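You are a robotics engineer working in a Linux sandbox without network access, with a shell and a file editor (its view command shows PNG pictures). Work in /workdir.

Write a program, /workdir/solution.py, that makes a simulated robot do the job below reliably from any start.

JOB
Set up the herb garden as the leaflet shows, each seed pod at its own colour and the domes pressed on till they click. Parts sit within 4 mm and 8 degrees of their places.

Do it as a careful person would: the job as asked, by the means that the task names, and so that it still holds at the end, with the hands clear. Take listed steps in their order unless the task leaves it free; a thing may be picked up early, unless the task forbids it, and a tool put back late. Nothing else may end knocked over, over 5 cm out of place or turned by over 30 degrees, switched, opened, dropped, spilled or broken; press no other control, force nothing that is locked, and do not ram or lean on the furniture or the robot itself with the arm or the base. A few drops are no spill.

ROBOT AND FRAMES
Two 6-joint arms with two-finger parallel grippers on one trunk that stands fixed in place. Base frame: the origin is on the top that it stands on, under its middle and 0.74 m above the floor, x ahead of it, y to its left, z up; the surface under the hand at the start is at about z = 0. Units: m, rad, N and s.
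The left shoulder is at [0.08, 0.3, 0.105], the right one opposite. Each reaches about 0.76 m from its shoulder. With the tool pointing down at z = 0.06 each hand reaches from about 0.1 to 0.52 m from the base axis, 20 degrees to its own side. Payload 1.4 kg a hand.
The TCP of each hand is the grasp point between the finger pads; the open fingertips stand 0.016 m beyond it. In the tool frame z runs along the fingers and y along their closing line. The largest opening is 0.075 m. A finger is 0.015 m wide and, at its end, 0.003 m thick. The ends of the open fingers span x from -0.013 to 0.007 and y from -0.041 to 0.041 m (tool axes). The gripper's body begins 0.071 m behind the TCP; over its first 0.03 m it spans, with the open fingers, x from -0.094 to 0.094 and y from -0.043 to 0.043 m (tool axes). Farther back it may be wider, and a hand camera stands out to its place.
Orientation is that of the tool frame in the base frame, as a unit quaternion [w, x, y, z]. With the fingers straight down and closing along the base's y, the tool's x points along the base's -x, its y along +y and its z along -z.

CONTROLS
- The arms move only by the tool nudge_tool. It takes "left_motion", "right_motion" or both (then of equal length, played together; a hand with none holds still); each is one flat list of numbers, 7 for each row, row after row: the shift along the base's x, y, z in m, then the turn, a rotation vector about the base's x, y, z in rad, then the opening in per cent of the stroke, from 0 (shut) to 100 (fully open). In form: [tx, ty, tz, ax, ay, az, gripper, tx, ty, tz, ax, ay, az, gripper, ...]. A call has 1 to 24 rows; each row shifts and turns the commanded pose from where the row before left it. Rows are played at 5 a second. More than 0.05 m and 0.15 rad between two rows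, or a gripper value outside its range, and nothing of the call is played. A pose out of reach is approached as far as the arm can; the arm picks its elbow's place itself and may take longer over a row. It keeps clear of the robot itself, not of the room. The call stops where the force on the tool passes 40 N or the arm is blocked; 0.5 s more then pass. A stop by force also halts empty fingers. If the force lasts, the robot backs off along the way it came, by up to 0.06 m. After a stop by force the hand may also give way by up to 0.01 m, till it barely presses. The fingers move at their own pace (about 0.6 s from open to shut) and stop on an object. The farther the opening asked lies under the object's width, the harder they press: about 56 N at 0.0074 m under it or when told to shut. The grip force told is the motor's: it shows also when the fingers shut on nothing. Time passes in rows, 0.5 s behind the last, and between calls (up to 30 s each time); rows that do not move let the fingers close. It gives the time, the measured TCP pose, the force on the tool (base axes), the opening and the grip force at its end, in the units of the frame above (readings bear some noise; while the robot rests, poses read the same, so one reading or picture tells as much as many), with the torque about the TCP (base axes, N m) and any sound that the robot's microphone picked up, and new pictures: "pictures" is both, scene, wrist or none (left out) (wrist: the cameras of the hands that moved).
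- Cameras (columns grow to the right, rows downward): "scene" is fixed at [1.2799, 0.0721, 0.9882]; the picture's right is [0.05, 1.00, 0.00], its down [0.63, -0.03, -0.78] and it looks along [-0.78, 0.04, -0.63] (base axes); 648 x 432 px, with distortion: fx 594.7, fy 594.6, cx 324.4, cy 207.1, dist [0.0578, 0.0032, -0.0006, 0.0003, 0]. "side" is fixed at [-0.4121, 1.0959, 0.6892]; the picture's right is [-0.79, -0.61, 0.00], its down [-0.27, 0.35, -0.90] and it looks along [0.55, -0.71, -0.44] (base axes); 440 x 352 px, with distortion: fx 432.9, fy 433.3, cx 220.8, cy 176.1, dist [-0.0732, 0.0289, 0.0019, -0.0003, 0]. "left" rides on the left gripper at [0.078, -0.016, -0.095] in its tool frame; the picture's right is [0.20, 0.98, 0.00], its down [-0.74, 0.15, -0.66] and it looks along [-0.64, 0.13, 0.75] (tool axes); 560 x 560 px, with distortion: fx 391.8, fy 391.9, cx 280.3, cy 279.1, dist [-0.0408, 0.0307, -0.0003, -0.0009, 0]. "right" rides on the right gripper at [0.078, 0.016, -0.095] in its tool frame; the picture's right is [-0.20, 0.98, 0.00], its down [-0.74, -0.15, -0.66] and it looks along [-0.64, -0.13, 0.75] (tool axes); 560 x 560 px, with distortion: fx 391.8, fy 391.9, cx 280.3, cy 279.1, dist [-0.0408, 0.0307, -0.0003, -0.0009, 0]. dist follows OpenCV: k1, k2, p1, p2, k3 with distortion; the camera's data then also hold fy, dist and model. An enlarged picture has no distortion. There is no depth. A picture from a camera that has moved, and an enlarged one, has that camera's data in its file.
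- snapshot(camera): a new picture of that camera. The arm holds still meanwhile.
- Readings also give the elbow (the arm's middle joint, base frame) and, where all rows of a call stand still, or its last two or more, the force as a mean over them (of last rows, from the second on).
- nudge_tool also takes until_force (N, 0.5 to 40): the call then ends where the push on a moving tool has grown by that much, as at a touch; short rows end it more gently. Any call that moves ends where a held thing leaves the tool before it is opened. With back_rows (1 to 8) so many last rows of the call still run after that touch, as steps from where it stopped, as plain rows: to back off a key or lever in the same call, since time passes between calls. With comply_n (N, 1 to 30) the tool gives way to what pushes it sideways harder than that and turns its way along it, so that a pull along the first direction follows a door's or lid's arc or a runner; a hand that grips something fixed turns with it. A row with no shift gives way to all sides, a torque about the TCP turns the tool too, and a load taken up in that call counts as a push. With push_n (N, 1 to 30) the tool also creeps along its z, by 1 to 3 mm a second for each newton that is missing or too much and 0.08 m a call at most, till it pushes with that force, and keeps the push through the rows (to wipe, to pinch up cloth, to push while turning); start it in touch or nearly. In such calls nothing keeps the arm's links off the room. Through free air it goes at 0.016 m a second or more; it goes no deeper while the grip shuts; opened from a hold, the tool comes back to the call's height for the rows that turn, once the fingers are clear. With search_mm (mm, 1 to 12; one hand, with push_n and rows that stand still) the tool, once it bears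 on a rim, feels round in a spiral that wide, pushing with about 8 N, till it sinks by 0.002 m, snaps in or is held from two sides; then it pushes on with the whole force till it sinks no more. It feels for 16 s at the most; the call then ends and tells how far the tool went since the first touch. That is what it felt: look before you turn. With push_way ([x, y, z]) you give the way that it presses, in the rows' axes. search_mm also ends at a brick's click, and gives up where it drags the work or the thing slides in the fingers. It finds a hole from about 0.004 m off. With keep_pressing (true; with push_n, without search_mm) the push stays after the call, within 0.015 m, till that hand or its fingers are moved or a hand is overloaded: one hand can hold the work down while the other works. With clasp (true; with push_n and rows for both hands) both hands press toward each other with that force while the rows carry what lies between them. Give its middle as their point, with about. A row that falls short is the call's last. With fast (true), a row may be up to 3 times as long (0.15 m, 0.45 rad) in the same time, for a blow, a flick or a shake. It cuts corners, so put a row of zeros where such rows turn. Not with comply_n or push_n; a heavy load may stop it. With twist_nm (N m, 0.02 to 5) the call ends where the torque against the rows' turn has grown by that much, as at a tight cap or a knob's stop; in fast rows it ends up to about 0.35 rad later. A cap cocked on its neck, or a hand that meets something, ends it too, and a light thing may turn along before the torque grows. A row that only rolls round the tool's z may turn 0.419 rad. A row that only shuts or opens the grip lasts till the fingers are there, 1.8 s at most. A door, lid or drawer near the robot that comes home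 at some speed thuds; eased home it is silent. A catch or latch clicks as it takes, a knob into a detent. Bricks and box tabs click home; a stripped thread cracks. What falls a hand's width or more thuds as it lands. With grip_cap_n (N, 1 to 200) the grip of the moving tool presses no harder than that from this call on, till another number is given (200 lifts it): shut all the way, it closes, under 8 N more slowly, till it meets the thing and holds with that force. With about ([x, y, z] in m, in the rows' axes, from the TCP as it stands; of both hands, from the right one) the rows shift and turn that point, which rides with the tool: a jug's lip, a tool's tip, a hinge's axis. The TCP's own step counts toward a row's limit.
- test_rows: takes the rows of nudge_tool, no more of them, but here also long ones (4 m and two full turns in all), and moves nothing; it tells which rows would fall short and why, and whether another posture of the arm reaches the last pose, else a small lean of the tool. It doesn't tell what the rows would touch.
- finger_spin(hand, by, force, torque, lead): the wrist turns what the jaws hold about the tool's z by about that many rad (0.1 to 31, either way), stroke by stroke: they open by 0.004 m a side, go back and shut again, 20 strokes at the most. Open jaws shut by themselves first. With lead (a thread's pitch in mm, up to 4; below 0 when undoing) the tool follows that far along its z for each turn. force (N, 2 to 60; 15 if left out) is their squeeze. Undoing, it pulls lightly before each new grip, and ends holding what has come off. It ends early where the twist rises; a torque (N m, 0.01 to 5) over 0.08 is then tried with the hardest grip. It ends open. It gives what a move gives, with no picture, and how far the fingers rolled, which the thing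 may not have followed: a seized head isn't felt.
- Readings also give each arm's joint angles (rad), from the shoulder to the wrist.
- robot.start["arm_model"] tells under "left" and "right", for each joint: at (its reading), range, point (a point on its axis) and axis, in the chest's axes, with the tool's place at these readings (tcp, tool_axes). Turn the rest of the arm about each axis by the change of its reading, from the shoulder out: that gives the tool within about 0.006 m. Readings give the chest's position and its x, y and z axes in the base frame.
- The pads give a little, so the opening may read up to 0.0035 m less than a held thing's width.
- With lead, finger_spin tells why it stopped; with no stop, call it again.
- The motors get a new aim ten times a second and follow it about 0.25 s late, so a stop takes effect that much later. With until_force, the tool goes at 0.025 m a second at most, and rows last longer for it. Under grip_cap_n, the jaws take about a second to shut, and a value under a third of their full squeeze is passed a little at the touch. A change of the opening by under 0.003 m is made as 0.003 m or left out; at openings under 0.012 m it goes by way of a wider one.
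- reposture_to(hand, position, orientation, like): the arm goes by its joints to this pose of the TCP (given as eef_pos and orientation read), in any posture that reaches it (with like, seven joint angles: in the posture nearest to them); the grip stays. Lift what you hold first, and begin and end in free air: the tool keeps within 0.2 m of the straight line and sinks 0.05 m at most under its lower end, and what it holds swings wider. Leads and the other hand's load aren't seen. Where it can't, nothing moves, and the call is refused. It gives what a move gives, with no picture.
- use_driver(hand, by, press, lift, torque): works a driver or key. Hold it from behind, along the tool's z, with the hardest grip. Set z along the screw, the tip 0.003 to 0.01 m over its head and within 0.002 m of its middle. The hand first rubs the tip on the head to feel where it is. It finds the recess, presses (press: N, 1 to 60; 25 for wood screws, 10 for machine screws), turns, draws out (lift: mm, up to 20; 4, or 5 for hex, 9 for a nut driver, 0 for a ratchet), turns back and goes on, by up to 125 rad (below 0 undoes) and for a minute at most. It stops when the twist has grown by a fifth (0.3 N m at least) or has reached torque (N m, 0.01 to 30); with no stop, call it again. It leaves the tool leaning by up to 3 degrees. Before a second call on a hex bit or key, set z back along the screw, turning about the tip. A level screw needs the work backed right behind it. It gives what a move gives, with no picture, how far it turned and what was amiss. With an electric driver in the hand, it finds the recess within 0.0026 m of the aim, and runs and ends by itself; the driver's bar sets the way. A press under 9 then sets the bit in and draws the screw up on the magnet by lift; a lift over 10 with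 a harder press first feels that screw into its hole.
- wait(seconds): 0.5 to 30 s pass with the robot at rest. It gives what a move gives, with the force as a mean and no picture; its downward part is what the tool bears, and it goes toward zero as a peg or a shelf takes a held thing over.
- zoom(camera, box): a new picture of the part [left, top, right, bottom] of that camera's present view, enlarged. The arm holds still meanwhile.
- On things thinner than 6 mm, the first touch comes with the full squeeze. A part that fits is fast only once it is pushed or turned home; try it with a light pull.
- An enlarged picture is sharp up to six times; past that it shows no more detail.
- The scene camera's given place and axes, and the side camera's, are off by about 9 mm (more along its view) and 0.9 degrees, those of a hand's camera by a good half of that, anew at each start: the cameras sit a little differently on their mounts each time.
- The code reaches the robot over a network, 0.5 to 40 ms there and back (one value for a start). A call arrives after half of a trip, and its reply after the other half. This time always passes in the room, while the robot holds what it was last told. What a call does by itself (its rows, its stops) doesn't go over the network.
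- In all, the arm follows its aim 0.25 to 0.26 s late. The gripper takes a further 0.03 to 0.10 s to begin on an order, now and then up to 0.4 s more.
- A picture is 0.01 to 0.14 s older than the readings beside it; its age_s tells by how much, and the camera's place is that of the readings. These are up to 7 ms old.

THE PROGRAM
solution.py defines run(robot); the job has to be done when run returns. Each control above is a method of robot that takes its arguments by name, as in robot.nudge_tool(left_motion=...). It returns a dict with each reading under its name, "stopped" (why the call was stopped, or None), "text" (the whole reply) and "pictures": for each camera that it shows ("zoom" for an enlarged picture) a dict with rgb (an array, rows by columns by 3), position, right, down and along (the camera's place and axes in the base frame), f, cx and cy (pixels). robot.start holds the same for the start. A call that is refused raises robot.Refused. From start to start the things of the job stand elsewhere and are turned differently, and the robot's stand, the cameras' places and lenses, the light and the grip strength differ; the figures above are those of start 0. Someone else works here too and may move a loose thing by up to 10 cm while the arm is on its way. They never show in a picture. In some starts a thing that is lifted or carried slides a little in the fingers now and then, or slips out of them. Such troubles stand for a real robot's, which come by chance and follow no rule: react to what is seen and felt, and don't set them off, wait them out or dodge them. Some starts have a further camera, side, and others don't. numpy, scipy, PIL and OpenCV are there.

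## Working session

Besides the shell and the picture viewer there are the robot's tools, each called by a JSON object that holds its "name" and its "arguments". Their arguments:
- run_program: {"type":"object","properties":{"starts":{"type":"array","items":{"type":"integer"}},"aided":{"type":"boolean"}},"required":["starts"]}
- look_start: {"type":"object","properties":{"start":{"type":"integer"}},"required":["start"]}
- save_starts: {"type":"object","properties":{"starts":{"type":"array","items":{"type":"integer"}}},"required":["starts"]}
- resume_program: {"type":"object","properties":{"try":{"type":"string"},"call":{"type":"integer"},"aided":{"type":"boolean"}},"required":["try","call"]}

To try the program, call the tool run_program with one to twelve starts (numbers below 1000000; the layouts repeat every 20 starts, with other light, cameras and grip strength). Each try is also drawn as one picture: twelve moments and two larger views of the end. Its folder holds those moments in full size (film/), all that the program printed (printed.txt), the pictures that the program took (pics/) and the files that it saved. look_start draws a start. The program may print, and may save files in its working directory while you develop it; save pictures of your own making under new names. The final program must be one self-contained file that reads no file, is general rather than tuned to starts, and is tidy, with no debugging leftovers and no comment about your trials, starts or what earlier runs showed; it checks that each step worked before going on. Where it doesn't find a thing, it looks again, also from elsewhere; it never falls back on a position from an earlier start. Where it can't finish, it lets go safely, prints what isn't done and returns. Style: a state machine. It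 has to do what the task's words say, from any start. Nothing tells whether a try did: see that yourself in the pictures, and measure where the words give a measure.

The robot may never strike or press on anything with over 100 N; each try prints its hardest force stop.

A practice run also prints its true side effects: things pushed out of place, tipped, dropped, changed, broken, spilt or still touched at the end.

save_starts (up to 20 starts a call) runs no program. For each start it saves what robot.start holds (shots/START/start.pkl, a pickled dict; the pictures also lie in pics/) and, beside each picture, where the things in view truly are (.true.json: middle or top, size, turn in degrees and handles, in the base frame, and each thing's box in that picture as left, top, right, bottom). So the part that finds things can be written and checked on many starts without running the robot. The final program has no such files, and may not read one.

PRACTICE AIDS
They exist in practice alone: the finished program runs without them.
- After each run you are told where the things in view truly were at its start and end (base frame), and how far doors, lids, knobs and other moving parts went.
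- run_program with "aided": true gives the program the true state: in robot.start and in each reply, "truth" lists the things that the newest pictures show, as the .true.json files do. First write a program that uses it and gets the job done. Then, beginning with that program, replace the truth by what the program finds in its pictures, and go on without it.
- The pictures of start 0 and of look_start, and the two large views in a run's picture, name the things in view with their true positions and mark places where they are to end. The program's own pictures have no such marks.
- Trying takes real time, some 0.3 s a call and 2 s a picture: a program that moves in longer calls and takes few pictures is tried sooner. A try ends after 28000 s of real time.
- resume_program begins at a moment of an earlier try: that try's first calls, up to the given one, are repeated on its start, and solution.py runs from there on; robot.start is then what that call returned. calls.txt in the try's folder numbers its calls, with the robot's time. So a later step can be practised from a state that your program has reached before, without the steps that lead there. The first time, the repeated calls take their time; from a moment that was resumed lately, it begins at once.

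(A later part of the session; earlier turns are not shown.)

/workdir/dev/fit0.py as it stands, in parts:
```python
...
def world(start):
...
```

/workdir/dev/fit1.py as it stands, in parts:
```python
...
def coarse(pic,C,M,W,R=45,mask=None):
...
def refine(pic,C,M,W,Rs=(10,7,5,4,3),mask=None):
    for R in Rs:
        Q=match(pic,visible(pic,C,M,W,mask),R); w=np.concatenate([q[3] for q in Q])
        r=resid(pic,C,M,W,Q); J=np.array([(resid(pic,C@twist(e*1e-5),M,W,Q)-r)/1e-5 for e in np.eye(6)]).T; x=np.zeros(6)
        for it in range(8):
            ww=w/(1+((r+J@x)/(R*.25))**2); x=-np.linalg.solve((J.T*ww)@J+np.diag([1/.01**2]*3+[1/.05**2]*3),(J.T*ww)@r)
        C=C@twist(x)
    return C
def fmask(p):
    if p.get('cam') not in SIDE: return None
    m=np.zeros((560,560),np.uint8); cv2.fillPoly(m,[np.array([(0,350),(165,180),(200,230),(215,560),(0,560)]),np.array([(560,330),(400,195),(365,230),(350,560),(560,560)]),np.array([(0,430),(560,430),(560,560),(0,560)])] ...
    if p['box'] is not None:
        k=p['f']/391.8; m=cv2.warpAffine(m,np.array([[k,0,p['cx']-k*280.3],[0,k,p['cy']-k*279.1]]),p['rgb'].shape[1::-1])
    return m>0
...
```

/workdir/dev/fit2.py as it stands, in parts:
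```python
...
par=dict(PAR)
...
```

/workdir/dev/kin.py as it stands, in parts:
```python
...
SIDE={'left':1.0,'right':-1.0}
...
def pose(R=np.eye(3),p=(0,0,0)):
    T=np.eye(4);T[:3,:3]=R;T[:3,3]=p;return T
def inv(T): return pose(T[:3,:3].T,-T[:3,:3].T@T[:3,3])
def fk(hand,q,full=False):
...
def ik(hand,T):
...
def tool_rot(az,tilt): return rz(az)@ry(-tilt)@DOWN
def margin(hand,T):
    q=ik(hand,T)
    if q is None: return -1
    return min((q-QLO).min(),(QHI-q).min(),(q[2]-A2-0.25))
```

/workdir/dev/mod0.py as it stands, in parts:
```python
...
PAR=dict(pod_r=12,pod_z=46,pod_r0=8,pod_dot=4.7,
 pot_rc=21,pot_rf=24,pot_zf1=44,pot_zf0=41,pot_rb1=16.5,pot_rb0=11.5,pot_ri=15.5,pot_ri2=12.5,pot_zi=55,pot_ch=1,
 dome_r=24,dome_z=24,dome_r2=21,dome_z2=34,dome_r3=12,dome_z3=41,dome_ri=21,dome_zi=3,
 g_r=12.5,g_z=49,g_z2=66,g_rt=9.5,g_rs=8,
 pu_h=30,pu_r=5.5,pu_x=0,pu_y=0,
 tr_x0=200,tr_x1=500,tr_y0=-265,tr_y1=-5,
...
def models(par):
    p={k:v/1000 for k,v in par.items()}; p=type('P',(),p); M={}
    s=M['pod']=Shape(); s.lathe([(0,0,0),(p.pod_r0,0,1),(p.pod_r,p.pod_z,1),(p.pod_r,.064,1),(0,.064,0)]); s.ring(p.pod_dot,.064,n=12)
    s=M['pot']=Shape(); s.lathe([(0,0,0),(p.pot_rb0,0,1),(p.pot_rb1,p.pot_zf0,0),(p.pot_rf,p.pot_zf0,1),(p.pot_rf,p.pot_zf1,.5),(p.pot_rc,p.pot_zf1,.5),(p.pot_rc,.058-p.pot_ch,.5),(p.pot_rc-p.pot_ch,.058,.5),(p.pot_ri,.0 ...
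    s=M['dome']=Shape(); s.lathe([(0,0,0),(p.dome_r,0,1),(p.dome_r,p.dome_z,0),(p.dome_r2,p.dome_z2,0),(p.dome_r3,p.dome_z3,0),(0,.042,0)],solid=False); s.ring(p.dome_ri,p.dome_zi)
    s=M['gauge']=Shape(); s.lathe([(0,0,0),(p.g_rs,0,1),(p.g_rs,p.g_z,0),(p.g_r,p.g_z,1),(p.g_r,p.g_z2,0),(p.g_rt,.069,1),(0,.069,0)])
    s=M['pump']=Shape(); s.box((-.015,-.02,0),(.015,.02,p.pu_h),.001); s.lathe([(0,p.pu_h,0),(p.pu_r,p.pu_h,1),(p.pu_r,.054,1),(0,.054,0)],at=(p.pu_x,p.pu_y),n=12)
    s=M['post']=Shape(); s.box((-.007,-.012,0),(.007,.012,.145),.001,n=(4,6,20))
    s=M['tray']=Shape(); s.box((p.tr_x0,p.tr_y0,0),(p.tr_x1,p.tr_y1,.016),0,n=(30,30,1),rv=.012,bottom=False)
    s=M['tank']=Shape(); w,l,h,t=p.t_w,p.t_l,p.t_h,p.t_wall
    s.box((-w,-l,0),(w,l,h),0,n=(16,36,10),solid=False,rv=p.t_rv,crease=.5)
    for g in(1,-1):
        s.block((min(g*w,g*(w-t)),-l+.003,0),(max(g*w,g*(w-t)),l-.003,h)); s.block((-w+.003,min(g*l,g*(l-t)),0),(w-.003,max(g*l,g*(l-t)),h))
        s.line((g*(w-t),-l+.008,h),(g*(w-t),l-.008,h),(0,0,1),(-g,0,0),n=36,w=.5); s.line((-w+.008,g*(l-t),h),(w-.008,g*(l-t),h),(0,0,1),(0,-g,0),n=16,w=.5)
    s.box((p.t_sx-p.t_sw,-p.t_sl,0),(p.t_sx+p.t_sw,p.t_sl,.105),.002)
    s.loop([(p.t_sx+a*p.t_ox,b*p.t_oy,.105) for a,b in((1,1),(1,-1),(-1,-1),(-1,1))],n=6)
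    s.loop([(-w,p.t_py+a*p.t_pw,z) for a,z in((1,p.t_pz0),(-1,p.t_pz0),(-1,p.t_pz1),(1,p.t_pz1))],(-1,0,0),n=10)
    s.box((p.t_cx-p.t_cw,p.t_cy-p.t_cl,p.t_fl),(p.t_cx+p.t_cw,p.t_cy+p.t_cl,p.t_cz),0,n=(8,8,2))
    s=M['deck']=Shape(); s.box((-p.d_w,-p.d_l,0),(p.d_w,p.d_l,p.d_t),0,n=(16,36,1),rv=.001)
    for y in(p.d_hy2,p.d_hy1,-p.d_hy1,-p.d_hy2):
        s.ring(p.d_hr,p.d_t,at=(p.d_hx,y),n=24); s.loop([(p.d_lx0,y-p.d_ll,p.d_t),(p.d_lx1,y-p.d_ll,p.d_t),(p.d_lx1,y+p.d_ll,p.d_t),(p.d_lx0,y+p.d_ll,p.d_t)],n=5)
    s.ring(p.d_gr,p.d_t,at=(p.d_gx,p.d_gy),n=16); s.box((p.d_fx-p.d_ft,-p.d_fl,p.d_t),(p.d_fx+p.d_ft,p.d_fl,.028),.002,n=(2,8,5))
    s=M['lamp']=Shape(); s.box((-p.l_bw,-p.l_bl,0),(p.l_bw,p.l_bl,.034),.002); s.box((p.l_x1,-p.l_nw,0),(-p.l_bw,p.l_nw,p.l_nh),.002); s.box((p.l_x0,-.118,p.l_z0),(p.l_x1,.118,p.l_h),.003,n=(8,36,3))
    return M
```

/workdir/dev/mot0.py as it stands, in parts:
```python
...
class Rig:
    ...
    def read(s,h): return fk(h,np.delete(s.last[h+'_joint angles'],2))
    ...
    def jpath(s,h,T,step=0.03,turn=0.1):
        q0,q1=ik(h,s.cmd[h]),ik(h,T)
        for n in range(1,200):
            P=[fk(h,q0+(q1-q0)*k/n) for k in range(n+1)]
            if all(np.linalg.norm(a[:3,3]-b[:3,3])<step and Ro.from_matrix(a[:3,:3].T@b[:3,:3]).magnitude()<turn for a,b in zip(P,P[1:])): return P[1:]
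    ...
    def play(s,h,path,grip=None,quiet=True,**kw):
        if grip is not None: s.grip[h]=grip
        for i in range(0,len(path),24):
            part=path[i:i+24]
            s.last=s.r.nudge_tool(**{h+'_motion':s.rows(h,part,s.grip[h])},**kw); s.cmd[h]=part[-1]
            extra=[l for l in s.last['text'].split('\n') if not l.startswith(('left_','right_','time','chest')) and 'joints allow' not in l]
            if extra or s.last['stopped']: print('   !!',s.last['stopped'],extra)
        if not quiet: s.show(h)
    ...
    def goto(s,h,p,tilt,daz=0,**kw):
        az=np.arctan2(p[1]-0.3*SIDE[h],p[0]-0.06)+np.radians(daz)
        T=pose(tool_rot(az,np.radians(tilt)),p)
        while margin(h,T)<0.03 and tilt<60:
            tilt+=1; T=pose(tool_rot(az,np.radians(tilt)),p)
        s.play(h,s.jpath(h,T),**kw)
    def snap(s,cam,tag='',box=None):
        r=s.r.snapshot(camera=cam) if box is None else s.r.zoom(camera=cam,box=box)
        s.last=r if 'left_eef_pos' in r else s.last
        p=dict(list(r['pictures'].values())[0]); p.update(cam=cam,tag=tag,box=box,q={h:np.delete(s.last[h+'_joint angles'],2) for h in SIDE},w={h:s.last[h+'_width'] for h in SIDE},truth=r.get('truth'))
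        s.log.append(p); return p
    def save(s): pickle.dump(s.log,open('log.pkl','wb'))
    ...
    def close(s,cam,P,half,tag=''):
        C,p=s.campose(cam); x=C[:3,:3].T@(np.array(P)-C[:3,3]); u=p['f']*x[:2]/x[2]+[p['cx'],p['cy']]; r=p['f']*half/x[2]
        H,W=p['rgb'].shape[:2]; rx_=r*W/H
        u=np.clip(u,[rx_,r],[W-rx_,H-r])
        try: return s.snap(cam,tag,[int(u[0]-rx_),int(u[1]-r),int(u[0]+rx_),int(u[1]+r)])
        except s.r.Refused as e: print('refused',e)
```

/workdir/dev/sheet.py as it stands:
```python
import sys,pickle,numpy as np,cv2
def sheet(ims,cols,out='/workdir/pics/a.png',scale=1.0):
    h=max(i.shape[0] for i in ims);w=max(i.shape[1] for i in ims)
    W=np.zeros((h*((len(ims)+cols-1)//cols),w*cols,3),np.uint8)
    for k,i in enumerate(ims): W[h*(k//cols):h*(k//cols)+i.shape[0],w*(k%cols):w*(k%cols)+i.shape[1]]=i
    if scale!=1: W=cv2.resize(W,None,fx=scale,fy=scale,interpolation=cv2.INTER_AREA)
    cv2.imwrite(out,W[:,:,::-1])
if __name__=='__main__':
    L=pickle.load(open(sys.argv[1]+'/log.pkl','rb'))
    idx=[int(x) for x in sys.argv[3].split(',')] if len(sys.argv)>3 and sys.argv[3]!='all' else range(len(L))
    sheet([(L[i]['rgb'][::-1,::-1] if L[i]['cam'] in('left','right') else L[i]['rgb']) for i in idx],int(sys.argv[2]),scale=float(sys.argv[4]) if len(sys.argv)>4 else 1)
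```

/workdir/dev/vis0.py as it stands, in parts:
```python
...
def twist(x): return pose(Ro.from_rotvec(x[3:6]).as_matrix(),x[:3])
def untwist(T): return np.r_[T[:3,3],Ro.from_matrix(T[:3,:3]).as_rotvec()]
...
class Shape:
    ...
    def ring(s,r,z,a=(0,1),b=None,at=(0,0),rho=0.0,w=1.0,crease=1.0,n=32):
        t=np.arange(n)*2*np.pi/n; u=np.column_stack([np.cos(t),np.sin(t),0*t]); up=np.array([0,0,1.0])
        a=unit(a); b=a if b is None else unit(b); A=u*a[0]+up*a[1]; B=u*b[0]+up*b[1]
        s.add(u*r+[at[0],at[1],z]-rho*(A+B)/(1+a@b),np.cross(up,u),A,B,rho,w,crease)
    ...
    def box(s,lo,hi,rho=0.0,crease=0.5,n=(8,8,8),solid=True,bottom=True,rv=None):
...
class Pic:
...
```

View /workdir/pics/a.png

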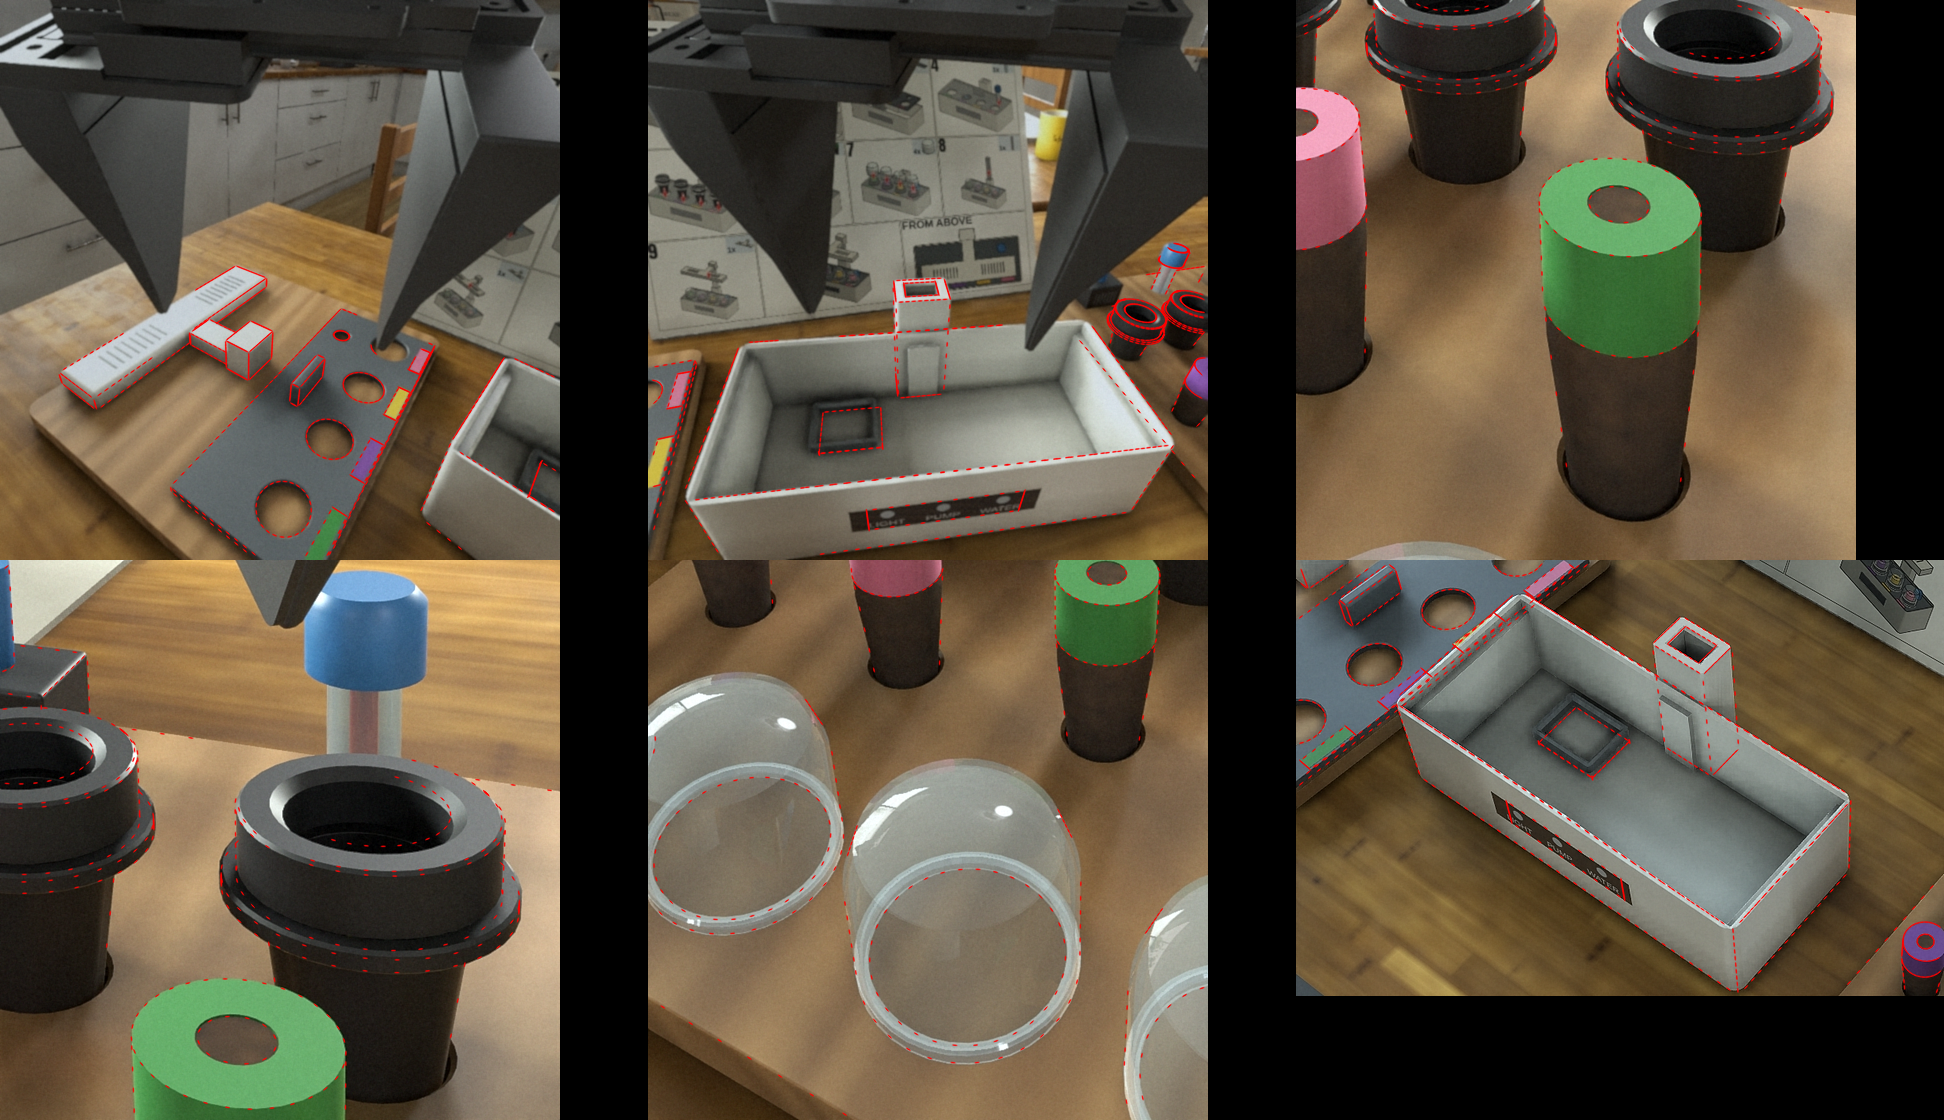

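```bash
cd /workdir; cat > dev/e3.py <<'E'
CAMT={h:pose(np.array([[.2016*s,.9795,0],[-.7393,.1522*s,-.6559],[-.6425,.1322*s,.7548]]).T,[.078,-.016*s,-.095]) for h,s in SIDE.items()}
PTS=np.array([[x,y,z] for x,z in((0,.016),(-.09,-.07),(.01,-.07),(.095,-.085)) for y in(-.045,.045)])
def safe(h,T):
    P=PTS@T[:3,:3].T+T[:3,3]
    if margin(h,T)<.06 or P[:,2].min()<.125 or P[:,0].max()>.5: return False
    if (P[:,2].min()<.175) and np.linalg.norm(P[:,:2]-[.463,-.228],axis=1).min()<.09: return False
    if np.linalg.norm(P[:,:2],axis=1).min()<.13: return False
    return True
def viewpose(h,P,rng,el=None,dist=None):
    for k in range(40000):
        az=np.arctan2(P[1]-.3*SIDE[h],P[0]-.06)+(rng.uniform(-1.9,1.9) if el is not None else rng.normal(0,.5)); tilt=np.radians(rng.uniform(0,35) if el is None else el+rng.normal(0,3+k/2000))
        R=tool_rot(az,tilt); d=rng.uniform(*(dist or (.17,.4))); C=R@CAMT[h][:3,:3]
        c=np.array(P)-C@np.array([rng.normal(0,.1),rng.uniform(-.42,-.25),1])*d
        T=pose(R,c-R@CAMT[h][:3,3])
        if safe(h,T): return T
def run(robot):
    g=Rig(robot); rng=np.random.default_rng(1)
    tr={t['name']:np.array(t['centre']) for t in robot.start['truth']}
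    tank=tr['herb garden tank']; deck=tr['growing deck']; lamp=tr['grow lamp']
    for h in SIDE: g.goto(h,[0.33,0.3*SIDE[h],0.24],25)
    def visit(h,T):
        P=g.jpath(h,T)
        if not all(safe(h,U) or margin(h,U)<.06 for U in P):
            q=ik(h,g.cmd[h]);q1=ik(h,T); qh=ik(h,pose(tool_rot(0,.4),[.33,.3*SIDE[h],.25])); qh[0]=q[0]; g.play(h,g.jpath(h,fk(h,qh))); qh[0]=q1[0]; g.play(h,g.jpath(h,fk(h,qh))); P=g.jpath(h,T)
        g.play(h,P); g.snap(h)
    for h,pts in(('left',[tank,deck,lamp,tank,[.31,-.1,.03]]),('right',[[.31,-.14,.03],[.385,-.1,.03],tank-[0,.03,0],[.25,-.14,.03],[.43,-.14,.03]])):
        g.goto('left' if h=='right' else 'right',[.25,-.42*SIDE[h],.24],25)
        for k in range(20):
            g.grip[h]=[100,100,60,30][k%4]
            T=viewpose(h,pts[k%5],rng)
            if T is not None: visit(h,T)
        g.grip[h]=100
        if h=='left': L=[(tank+[0,.06,-.02],.075,-22),(tank+[0,-.06,0],.075,-22),(tank+[.055,0,.05],.03,-15),(tank+[.0,.06,-.04],.04,-12),(deck+[.06,0,-.01],.075,-22),(deck+[-.06,0,-.01],.075,-22),(lamp+[0,-.01,0],.075,-22),(lamp+[0,-.01,0],.075,25)]
        else: L=[([.385,-.166,.05],.04,-22),([.44,-.1,.04],.07,-10)]
        for P,half,el in L:
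            T=viewpose(h,P,rng,el,(.17,.27))
            if T is not None: visit(h,T); g.close(h,P,half,'z')
    g.save()
E
cat dev/kin.py dev/mot0.py dev/e3.py > solution.py
```

```text
(no output)
```

{"name": "run_program", "arguments": {"starts": [1,6], "aided": true}}

```text
start 1: the program ran to its end; ended at 192 s after 131 calls; force stops 0; side effects: none; picture: runs/006_start1/film.png
truly, at the start (base frame, m): herb garden tank middle [0.324, 0.176, 0.053], turned -89.0 degrees; water pump middle [0.463, -0.06, 0.043], turned -90.0 degrees; growing deck middle [0.318, 0.411, 0.03], turned 1.0 degrees; water gauge middle [0.463, -0.15, 0.039], turned -90.0 degrees; net pot middle [0.385, -0.042, 0.033], turned -90.0 degrees; basil seed pod middle [0.309, -0.166, 0.036], turned -90.0 degrees; net pot middle [0.385, -0.104, 0.033], turned -90.0 degrees; thyme seed pod middle [0.309, -0.042, 0.036], turned -90.0 degrees; net pot middle [0.385, -0.166, 0.033], turned -90.0 degrees; dill seed pod middle [0.309, -0.228, 0.036], turned -90.0 degrees; net pot middle [0.385, -0.228, 0.033], turned -90.0 degrees; chive seed pod middle [0.309, -0.104, 0.036], turned -90.0 degrees; lamp post middle [0.463, -0.228, 0.077], turned -90.0 degrees; grow lamp middle [0.316, 0.545, 0.033], turned -179.0 degrees; pod dome middle [0.235, -0.042, 0.037], turned -90.0 degrees; pod dome middle [0.235, -0.104, 0.037], turned -90.0 degrees
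truly, at the end (base frame, m): herb garden tank middle [0.324, 0.176, 0.053], turned -89.0 degrees; water pump middle [0.463, -0.06, 0.043], turned -90.0 degrees; growing deck middle [0.318, 0.411, 0.03], turned 1.0 degrees; water gauge middle [0.463, -0.15, 0.039], turned -90.0 degrees; net pot middle [0.385, -0.042, 0.033], turned -90.0 degrees; basil seed pod middle [0.309, -0.166, 0.036], turned -90.0 degrees; net pot middle [0.385, -0.104, 0.033], turned -90.0 degrees; thyme seed pod middle [0.309, -0.042, 0.036], turned -90.0 degrees; net pot middle [0.385, -0.166, 0.033], turned -90.0 degrees; dill seed pod middle [0.309, -0.228, 0.036], turned -90.0 degrees; net pot middle [0.385, -0.228, 0.033], turned -90.0 degrees; chive seed pod middle [0.309, -0.104, 0.036], turned -90.0 degrees; lamp post middle [0.463, -0.228, 0.077], turned -90.0 degrees; grow lamp middle [0.316, 0.545, 0.033], turned -179.0 degrees; pod dome middle [0.235, -0.042, 0.037], turned -90.0 degrees; pod dome middle [0.235, -0.104, 0.037], turned -90.0 degrees

start 6: the program ran to its end; ended at 181 s after 128 calls; force stops 0; side effects: none; picture: runs/006_start6/film.png
truly, at the start (base frame, m): herb garden tank middle [0.335, 0.153, 0.053], turned -83.0 degrees; water pump middle [0.463, -0.06, 0.043], turned -90.0 degrees; growing deck middle [0.335, 0.379, 0.03], turned 1.0 degrees; water gauge middle [0.463, -0.15, 0.039], turned -90.0 degrees; net pot middle [0.385, -0.042, 0.033], turned -90.0 degrees; basil seed pod middle [0.309, -0.166, 0.036], turned -90.0 degrees; net pot middle [0.385, -0.104, 0.033], turned -90.0 degrees; thyme seed pod middle [0.309, -0.042, 0.036], turned -90.0 degrees; net pot middle [0.385, -0.166, 0.033], turned -90.0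 degrees; dill seed pod middle [0.309, -0.228, 0.036], turned -90.0 degrees; net pot middle [0.385, -0.228, 0.033], turned -90.0 degrees; chive seed pod middle [0.309, -0.104, 0.036], turned -90.0 degrees; lamp post middle [0.463, -0.228, 0.077], turned -90.0 degrees; grow lamp middle [0.332, 0.513, 0.033], turned -179.0 degrees; pod dome middle [0.235, -0.042, 0.037], turned -90.0 degrees; pod dome middle [0.235, -0.104, 0.037], turned -90.0 degrees
truly, at the end (base frame, m): herb garden tank middle [0.335, 0.153, 0.053], turned -83.0 degrees; water pump middle [0.463, -0.06, 0.043], turned -90.0 degrees; growing deck middle [0.335, 0.379, 0.03], turned 1.0 degrees; water gauge middle [0.463, -0.15, 0.039], turned -90.0 degrees; net pot middle [0.385, -0.042, 0.033], turned -90.0 degrees; basil seed pod middle [0.309, -0.166, 0.036], turned -90.0 degrees; net pot middle [0.385, -0.104, 0.033], turned -90.0 degrees; thyme seed pod middle [0.309, -0.042, 0.036], turned -90.0 degrees; net pot middle [0.385, -0.166, 0.033], turned -90.0 degrees; dill seed pod middle [0.309, -0.228, 0.036], turned -90.0 degrees; net pot middle [0.385, -0.228, 0.033], turned -90.0 degrees; chive seed pod middle [0.309, -0.104, 0.036], turned -90.0 degrees; lamp post middle [0.463, -0.228, 0.077], turned -90.0 degrees; grow lamp middle [0.332, 0.513, 0.033], turned -179.0 degrees; pod dome middle [0.235, -0.042, 0.037], turned -90.0 degrees; pod dome middle [0.235, -0.104, 0.037], turned -90.0 degrees
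```

```bash
cd /workdir; python3 -c "
import pickle,sys
sys.path.insert(0,'dev')
from sheet import sheet
L=[p for p in pickle.load(open('runs/006_start1/log.pkl','rb')) if p['tag']=='z']
print(len(L)); sheet([p['rgb'] for p in L[:9]],3,scale=.85)
"
```

```text
10
```

View /workdir/pics/a.png

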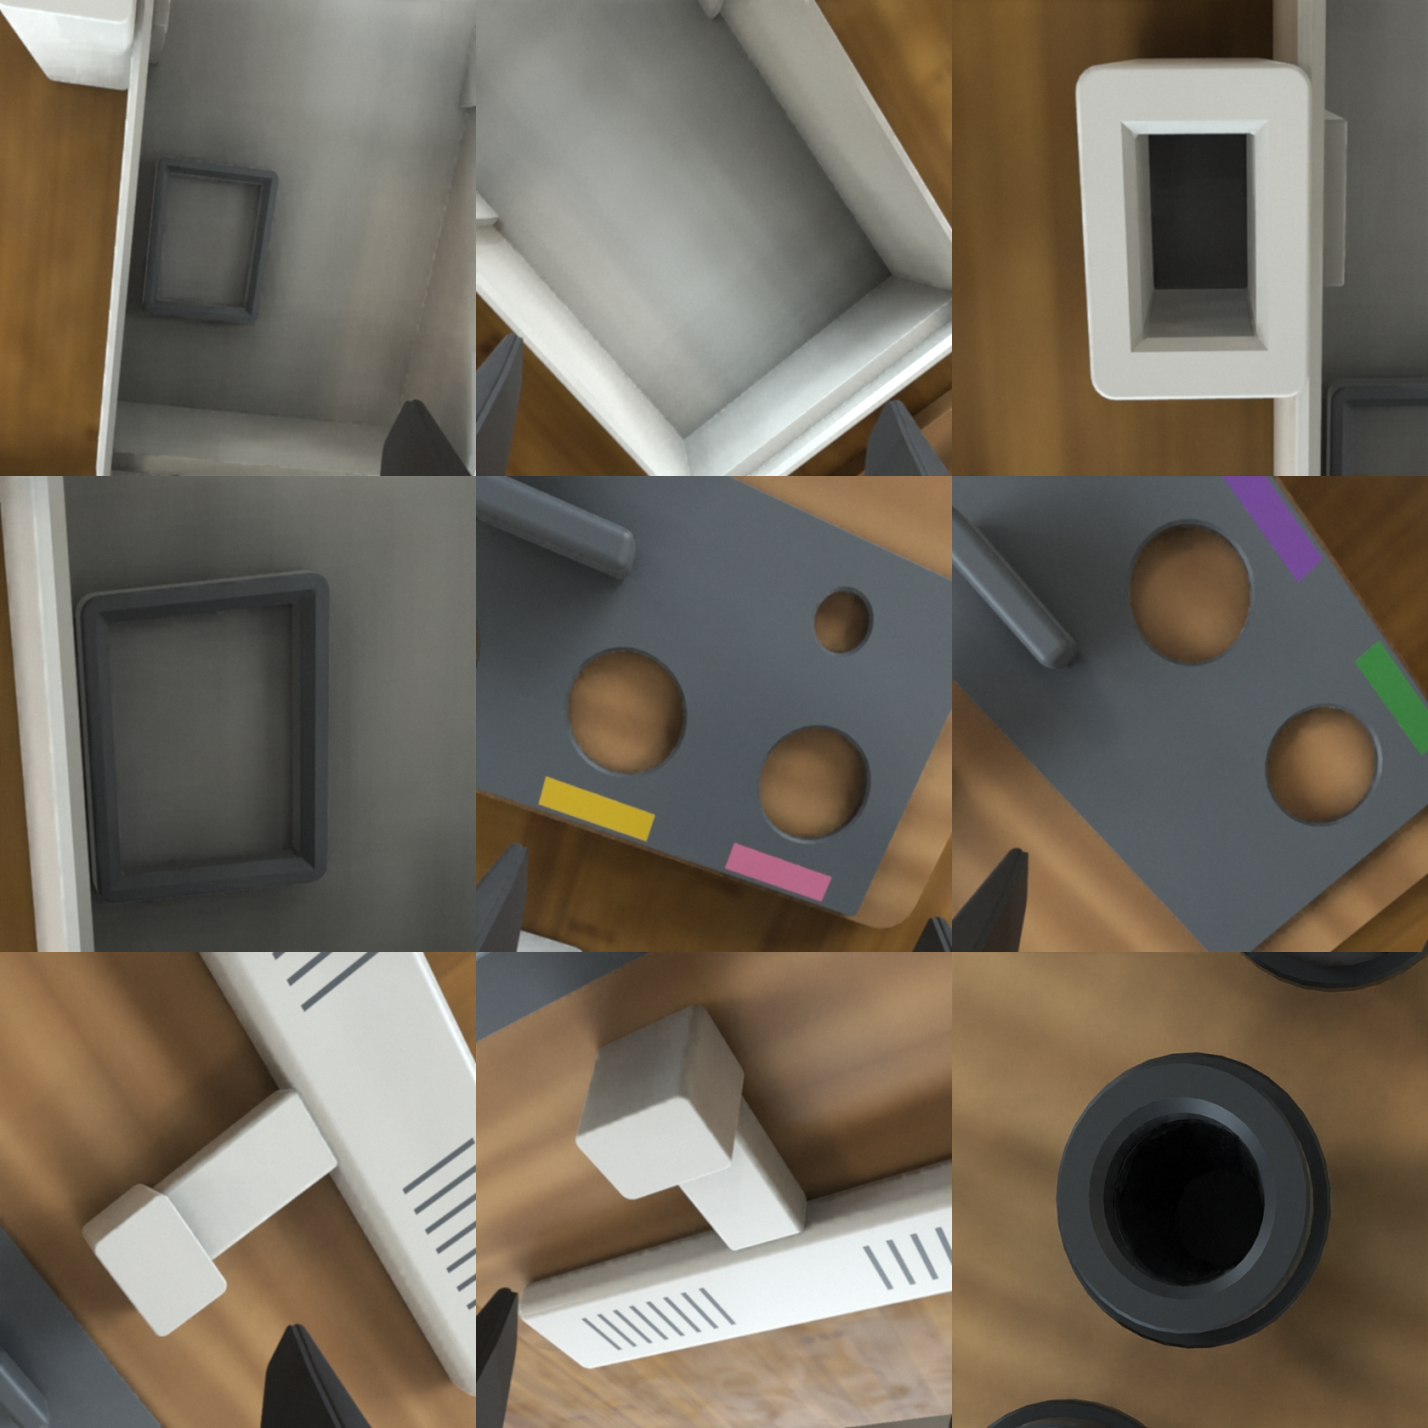

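```bash
cd /workdir; python3 - <<'E'
import re
s=open('dev/mod0.py').read()
s=s.replace("s.box((p.t_cx-p.t_cw,p.t_cy-p.t_cl,p.t_fl),(p.t_cx+p.t_cw,p.t_cy+p.t_cl,p.t_cz),0,n=(8,8,2))","s.box((p.t_cx-p.t_cw,p.t_cy-p.t_cl,p.t_fl),(p.t_cx+p.t_cw,p.t_cy+p.t_cl,p.t_cz),0,n=(8,8,2),crease=0,rv=.003)")
s=s.replace("s.ring(p.dome_ri,p.dome_zi)","s.ring(p.dome_ri,p.dome_zi,(0,1),(-1,0)); s.ring(p.dome_ri,p.dome_zi0,(0,1),(1,0),crease=0)").replace("dome_zi=3,","dome_zi=3,dome_zi0=0,")
s=s.replace("(p.pot_rc-p.pot_ch,.058,.5),(p.pot_ri,.058,.5),(0,.058,0)])","(p.pot_rc-p.pot_ch,.058,.0),(p.pot_ri,.058,.5),(p.pot_ri2,p.pot_zi,0),(0,p.pot_zi,0)],solid=True); s.hulls=s.hulls[:2]; s.ring(p.pot_ri2,p.pot_zi,w=.7)")
s=s.replace("s.box((p.l_x0,-.118,p.l_z0),(p.l_x1,.118,p.l_h),.003,n=(8,36,3))","s.box((p.l_x0,-.118,p.l_z0),(p.l_x1,.118,p.l_h),p.l_rho,n=(8,36,3))").replace("l_sw=13","l_sw=13,l_rho=3")
open('dev/mod0.py','w').write(s)
E
cat > dev/fit3.py <<'E'
from fit1 import *
views=[v for v in pickle.load(open('dev/views.pkl','rb')) if not v.get('run')]
M=models({**PAR,**json.load(open('dev/par.json')),'t_wall':3,'t_pw':55,'t_fl':3,'t_cy':60,'t_cx':26,'t_cw':20,'t_cl':25})
for run,s in(('006_start1',1),('006_start6',6)):
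    L=pickle.load(open(f'runs/{run}/log.pkl','rb')); W=world(s); D={}
    for h in SIDE:
        E=[]
        for p in [p for p in L if p['cam']==h and p['box'] is None][:10]:
            pic=Pic(p);m=fmask(p); E.append(untwist(inv(pic.T)@refine(pic,coarse(pic,pic.T,M,W,mask=m),M,W,mask=m)))
        D[h]=twist(np.median(E,axis=0))
    for p in L:
        if p['box'] is None:
            pic=Pic(p);m=fmask(p); C=refine(pic,coarse(pic,pic.T@D[p['cam']],M,W,10,mask=m),M,W,(6,5,4,3),mask=m); views.append(dict(ps=[p],C=C,start=s,run=run))
        else: views[-1]['ps'].append(p)
pickle.dump(views,open('dev/views.pkl','wb'))
E
python3 dev/fit3.py; python3 dev/fit2.py "(8,6,6,4,4)" t_wall=3 t_pw=55 t_fl=3 t_cy=60 t_cx=26 t_cw=20 t_cl=25 t_oy=14 pot_ri=15.5 pot_ri2=13 pot_zi=55.5 dome_zi=3 2>&1 | tail -3
python3 - <<'E'
import pickle,cv2,numpy as np,sys
sys.path.insert(0,'dev')
from sheet import sheet
L=pickle.load(open('runs/006_start6/log.pkl','rb')); ims=[]
for h in('left','right'):
  for w in(.075,.0225):
    A=np.array([p['rgb'] for p in L if p['cam']==h and p['box'] is None and abs(p['w'][h]-w)<.003]); m=np.clip(A.mean(0)*1.6,0,255).astype(np.uint8)
    m=m[160:].copy()
    for k in range(0,560,50):
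        m[:,k]=m[:,k]*.6+[0,100,0]; cv2.putText(m,str(k),(k+2,10),0,.35,(255,255,255))
        if k>=160: m[k-160]=m[k-160]*.6+[0,100,0]; cv2.putText(m,str(k),(2,k-162),0,.35,(255,255,255))
    ims.append(m); print(len(A))
sheet(ims,2,scale=1.4)
E
```

```text
4 0.41011857986449657
4 0.39065501093861993
pod_r=12.6, pod_z=45.5, pod_r0=8.6, pod_dot=4.5, pot_rc=21.0, pot_rf=23.8, pot_zf1=44.0, pot_zf0=42.5, pot_rb1=17.1, pot_rb0=11.7, pot_ri=15.0, pot_ri2=12.9, pot_zi=56.0, pot_ch=0.9, dome_r=24.0, dome_z=26.8, dome_r2=20.9, dome_z2=36.6, dome_r3=12.9, dome_z3=41.3, dome_ri=20.9, dome_zi=1.5, dome_zi0=1.2, g_r=12.4, g_z=50.1, g_z2=65.9, g_rt=10.2, g_rs=7.8, pu_h=27.4, pu_r=5.9, pu_x=0.1, pu_y=0.1, tr_x0=194.8, tr_x1=494.9, tr_y0=-262.4, tr_y1=-7.7, t_w=56.7, t_l=132.6, t_h=76.7, t_wall=0.0, t_sx=71.6, t_sw=14.0, t_sl=20.2, t_ox=8.6, t_oy=13.5, t_px=0.0, t_py=0.8, t_pw=55.4, t_pz0=25.6, t_pz1=49.2, t_cx=26.3, t_cy=61.1, t_cw=21.0, t_cl=24.5, t_cz=9.0, t_fl=10.2, t_rv=4.2, d_w=53.0, d_l=128.5, d_t=5.0, d_hx=-15.9, d_hy1=32.0, d_hy2=96.0, d_hr=17.7, d_gx=31.1, d_gy=-85.0, d_gr=8.1, d_fx=23.0, d_ft=4.9, d_fl=21.5, d_lx0=-51.5, d_lx1=-41.9, d_ll=18.2, l_bw=13.2, l_bl=18.5, l_nw=14.3, l_nh=15.9, l_x0=-111.9, l_x1=-63.7, l_h=14.2, l_z0=3.8, l_s0=45.0, l_s1=7.0, l_sx=-88.0, l_sw=13.0, l_rho=-2.3
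18
5
12
5
```

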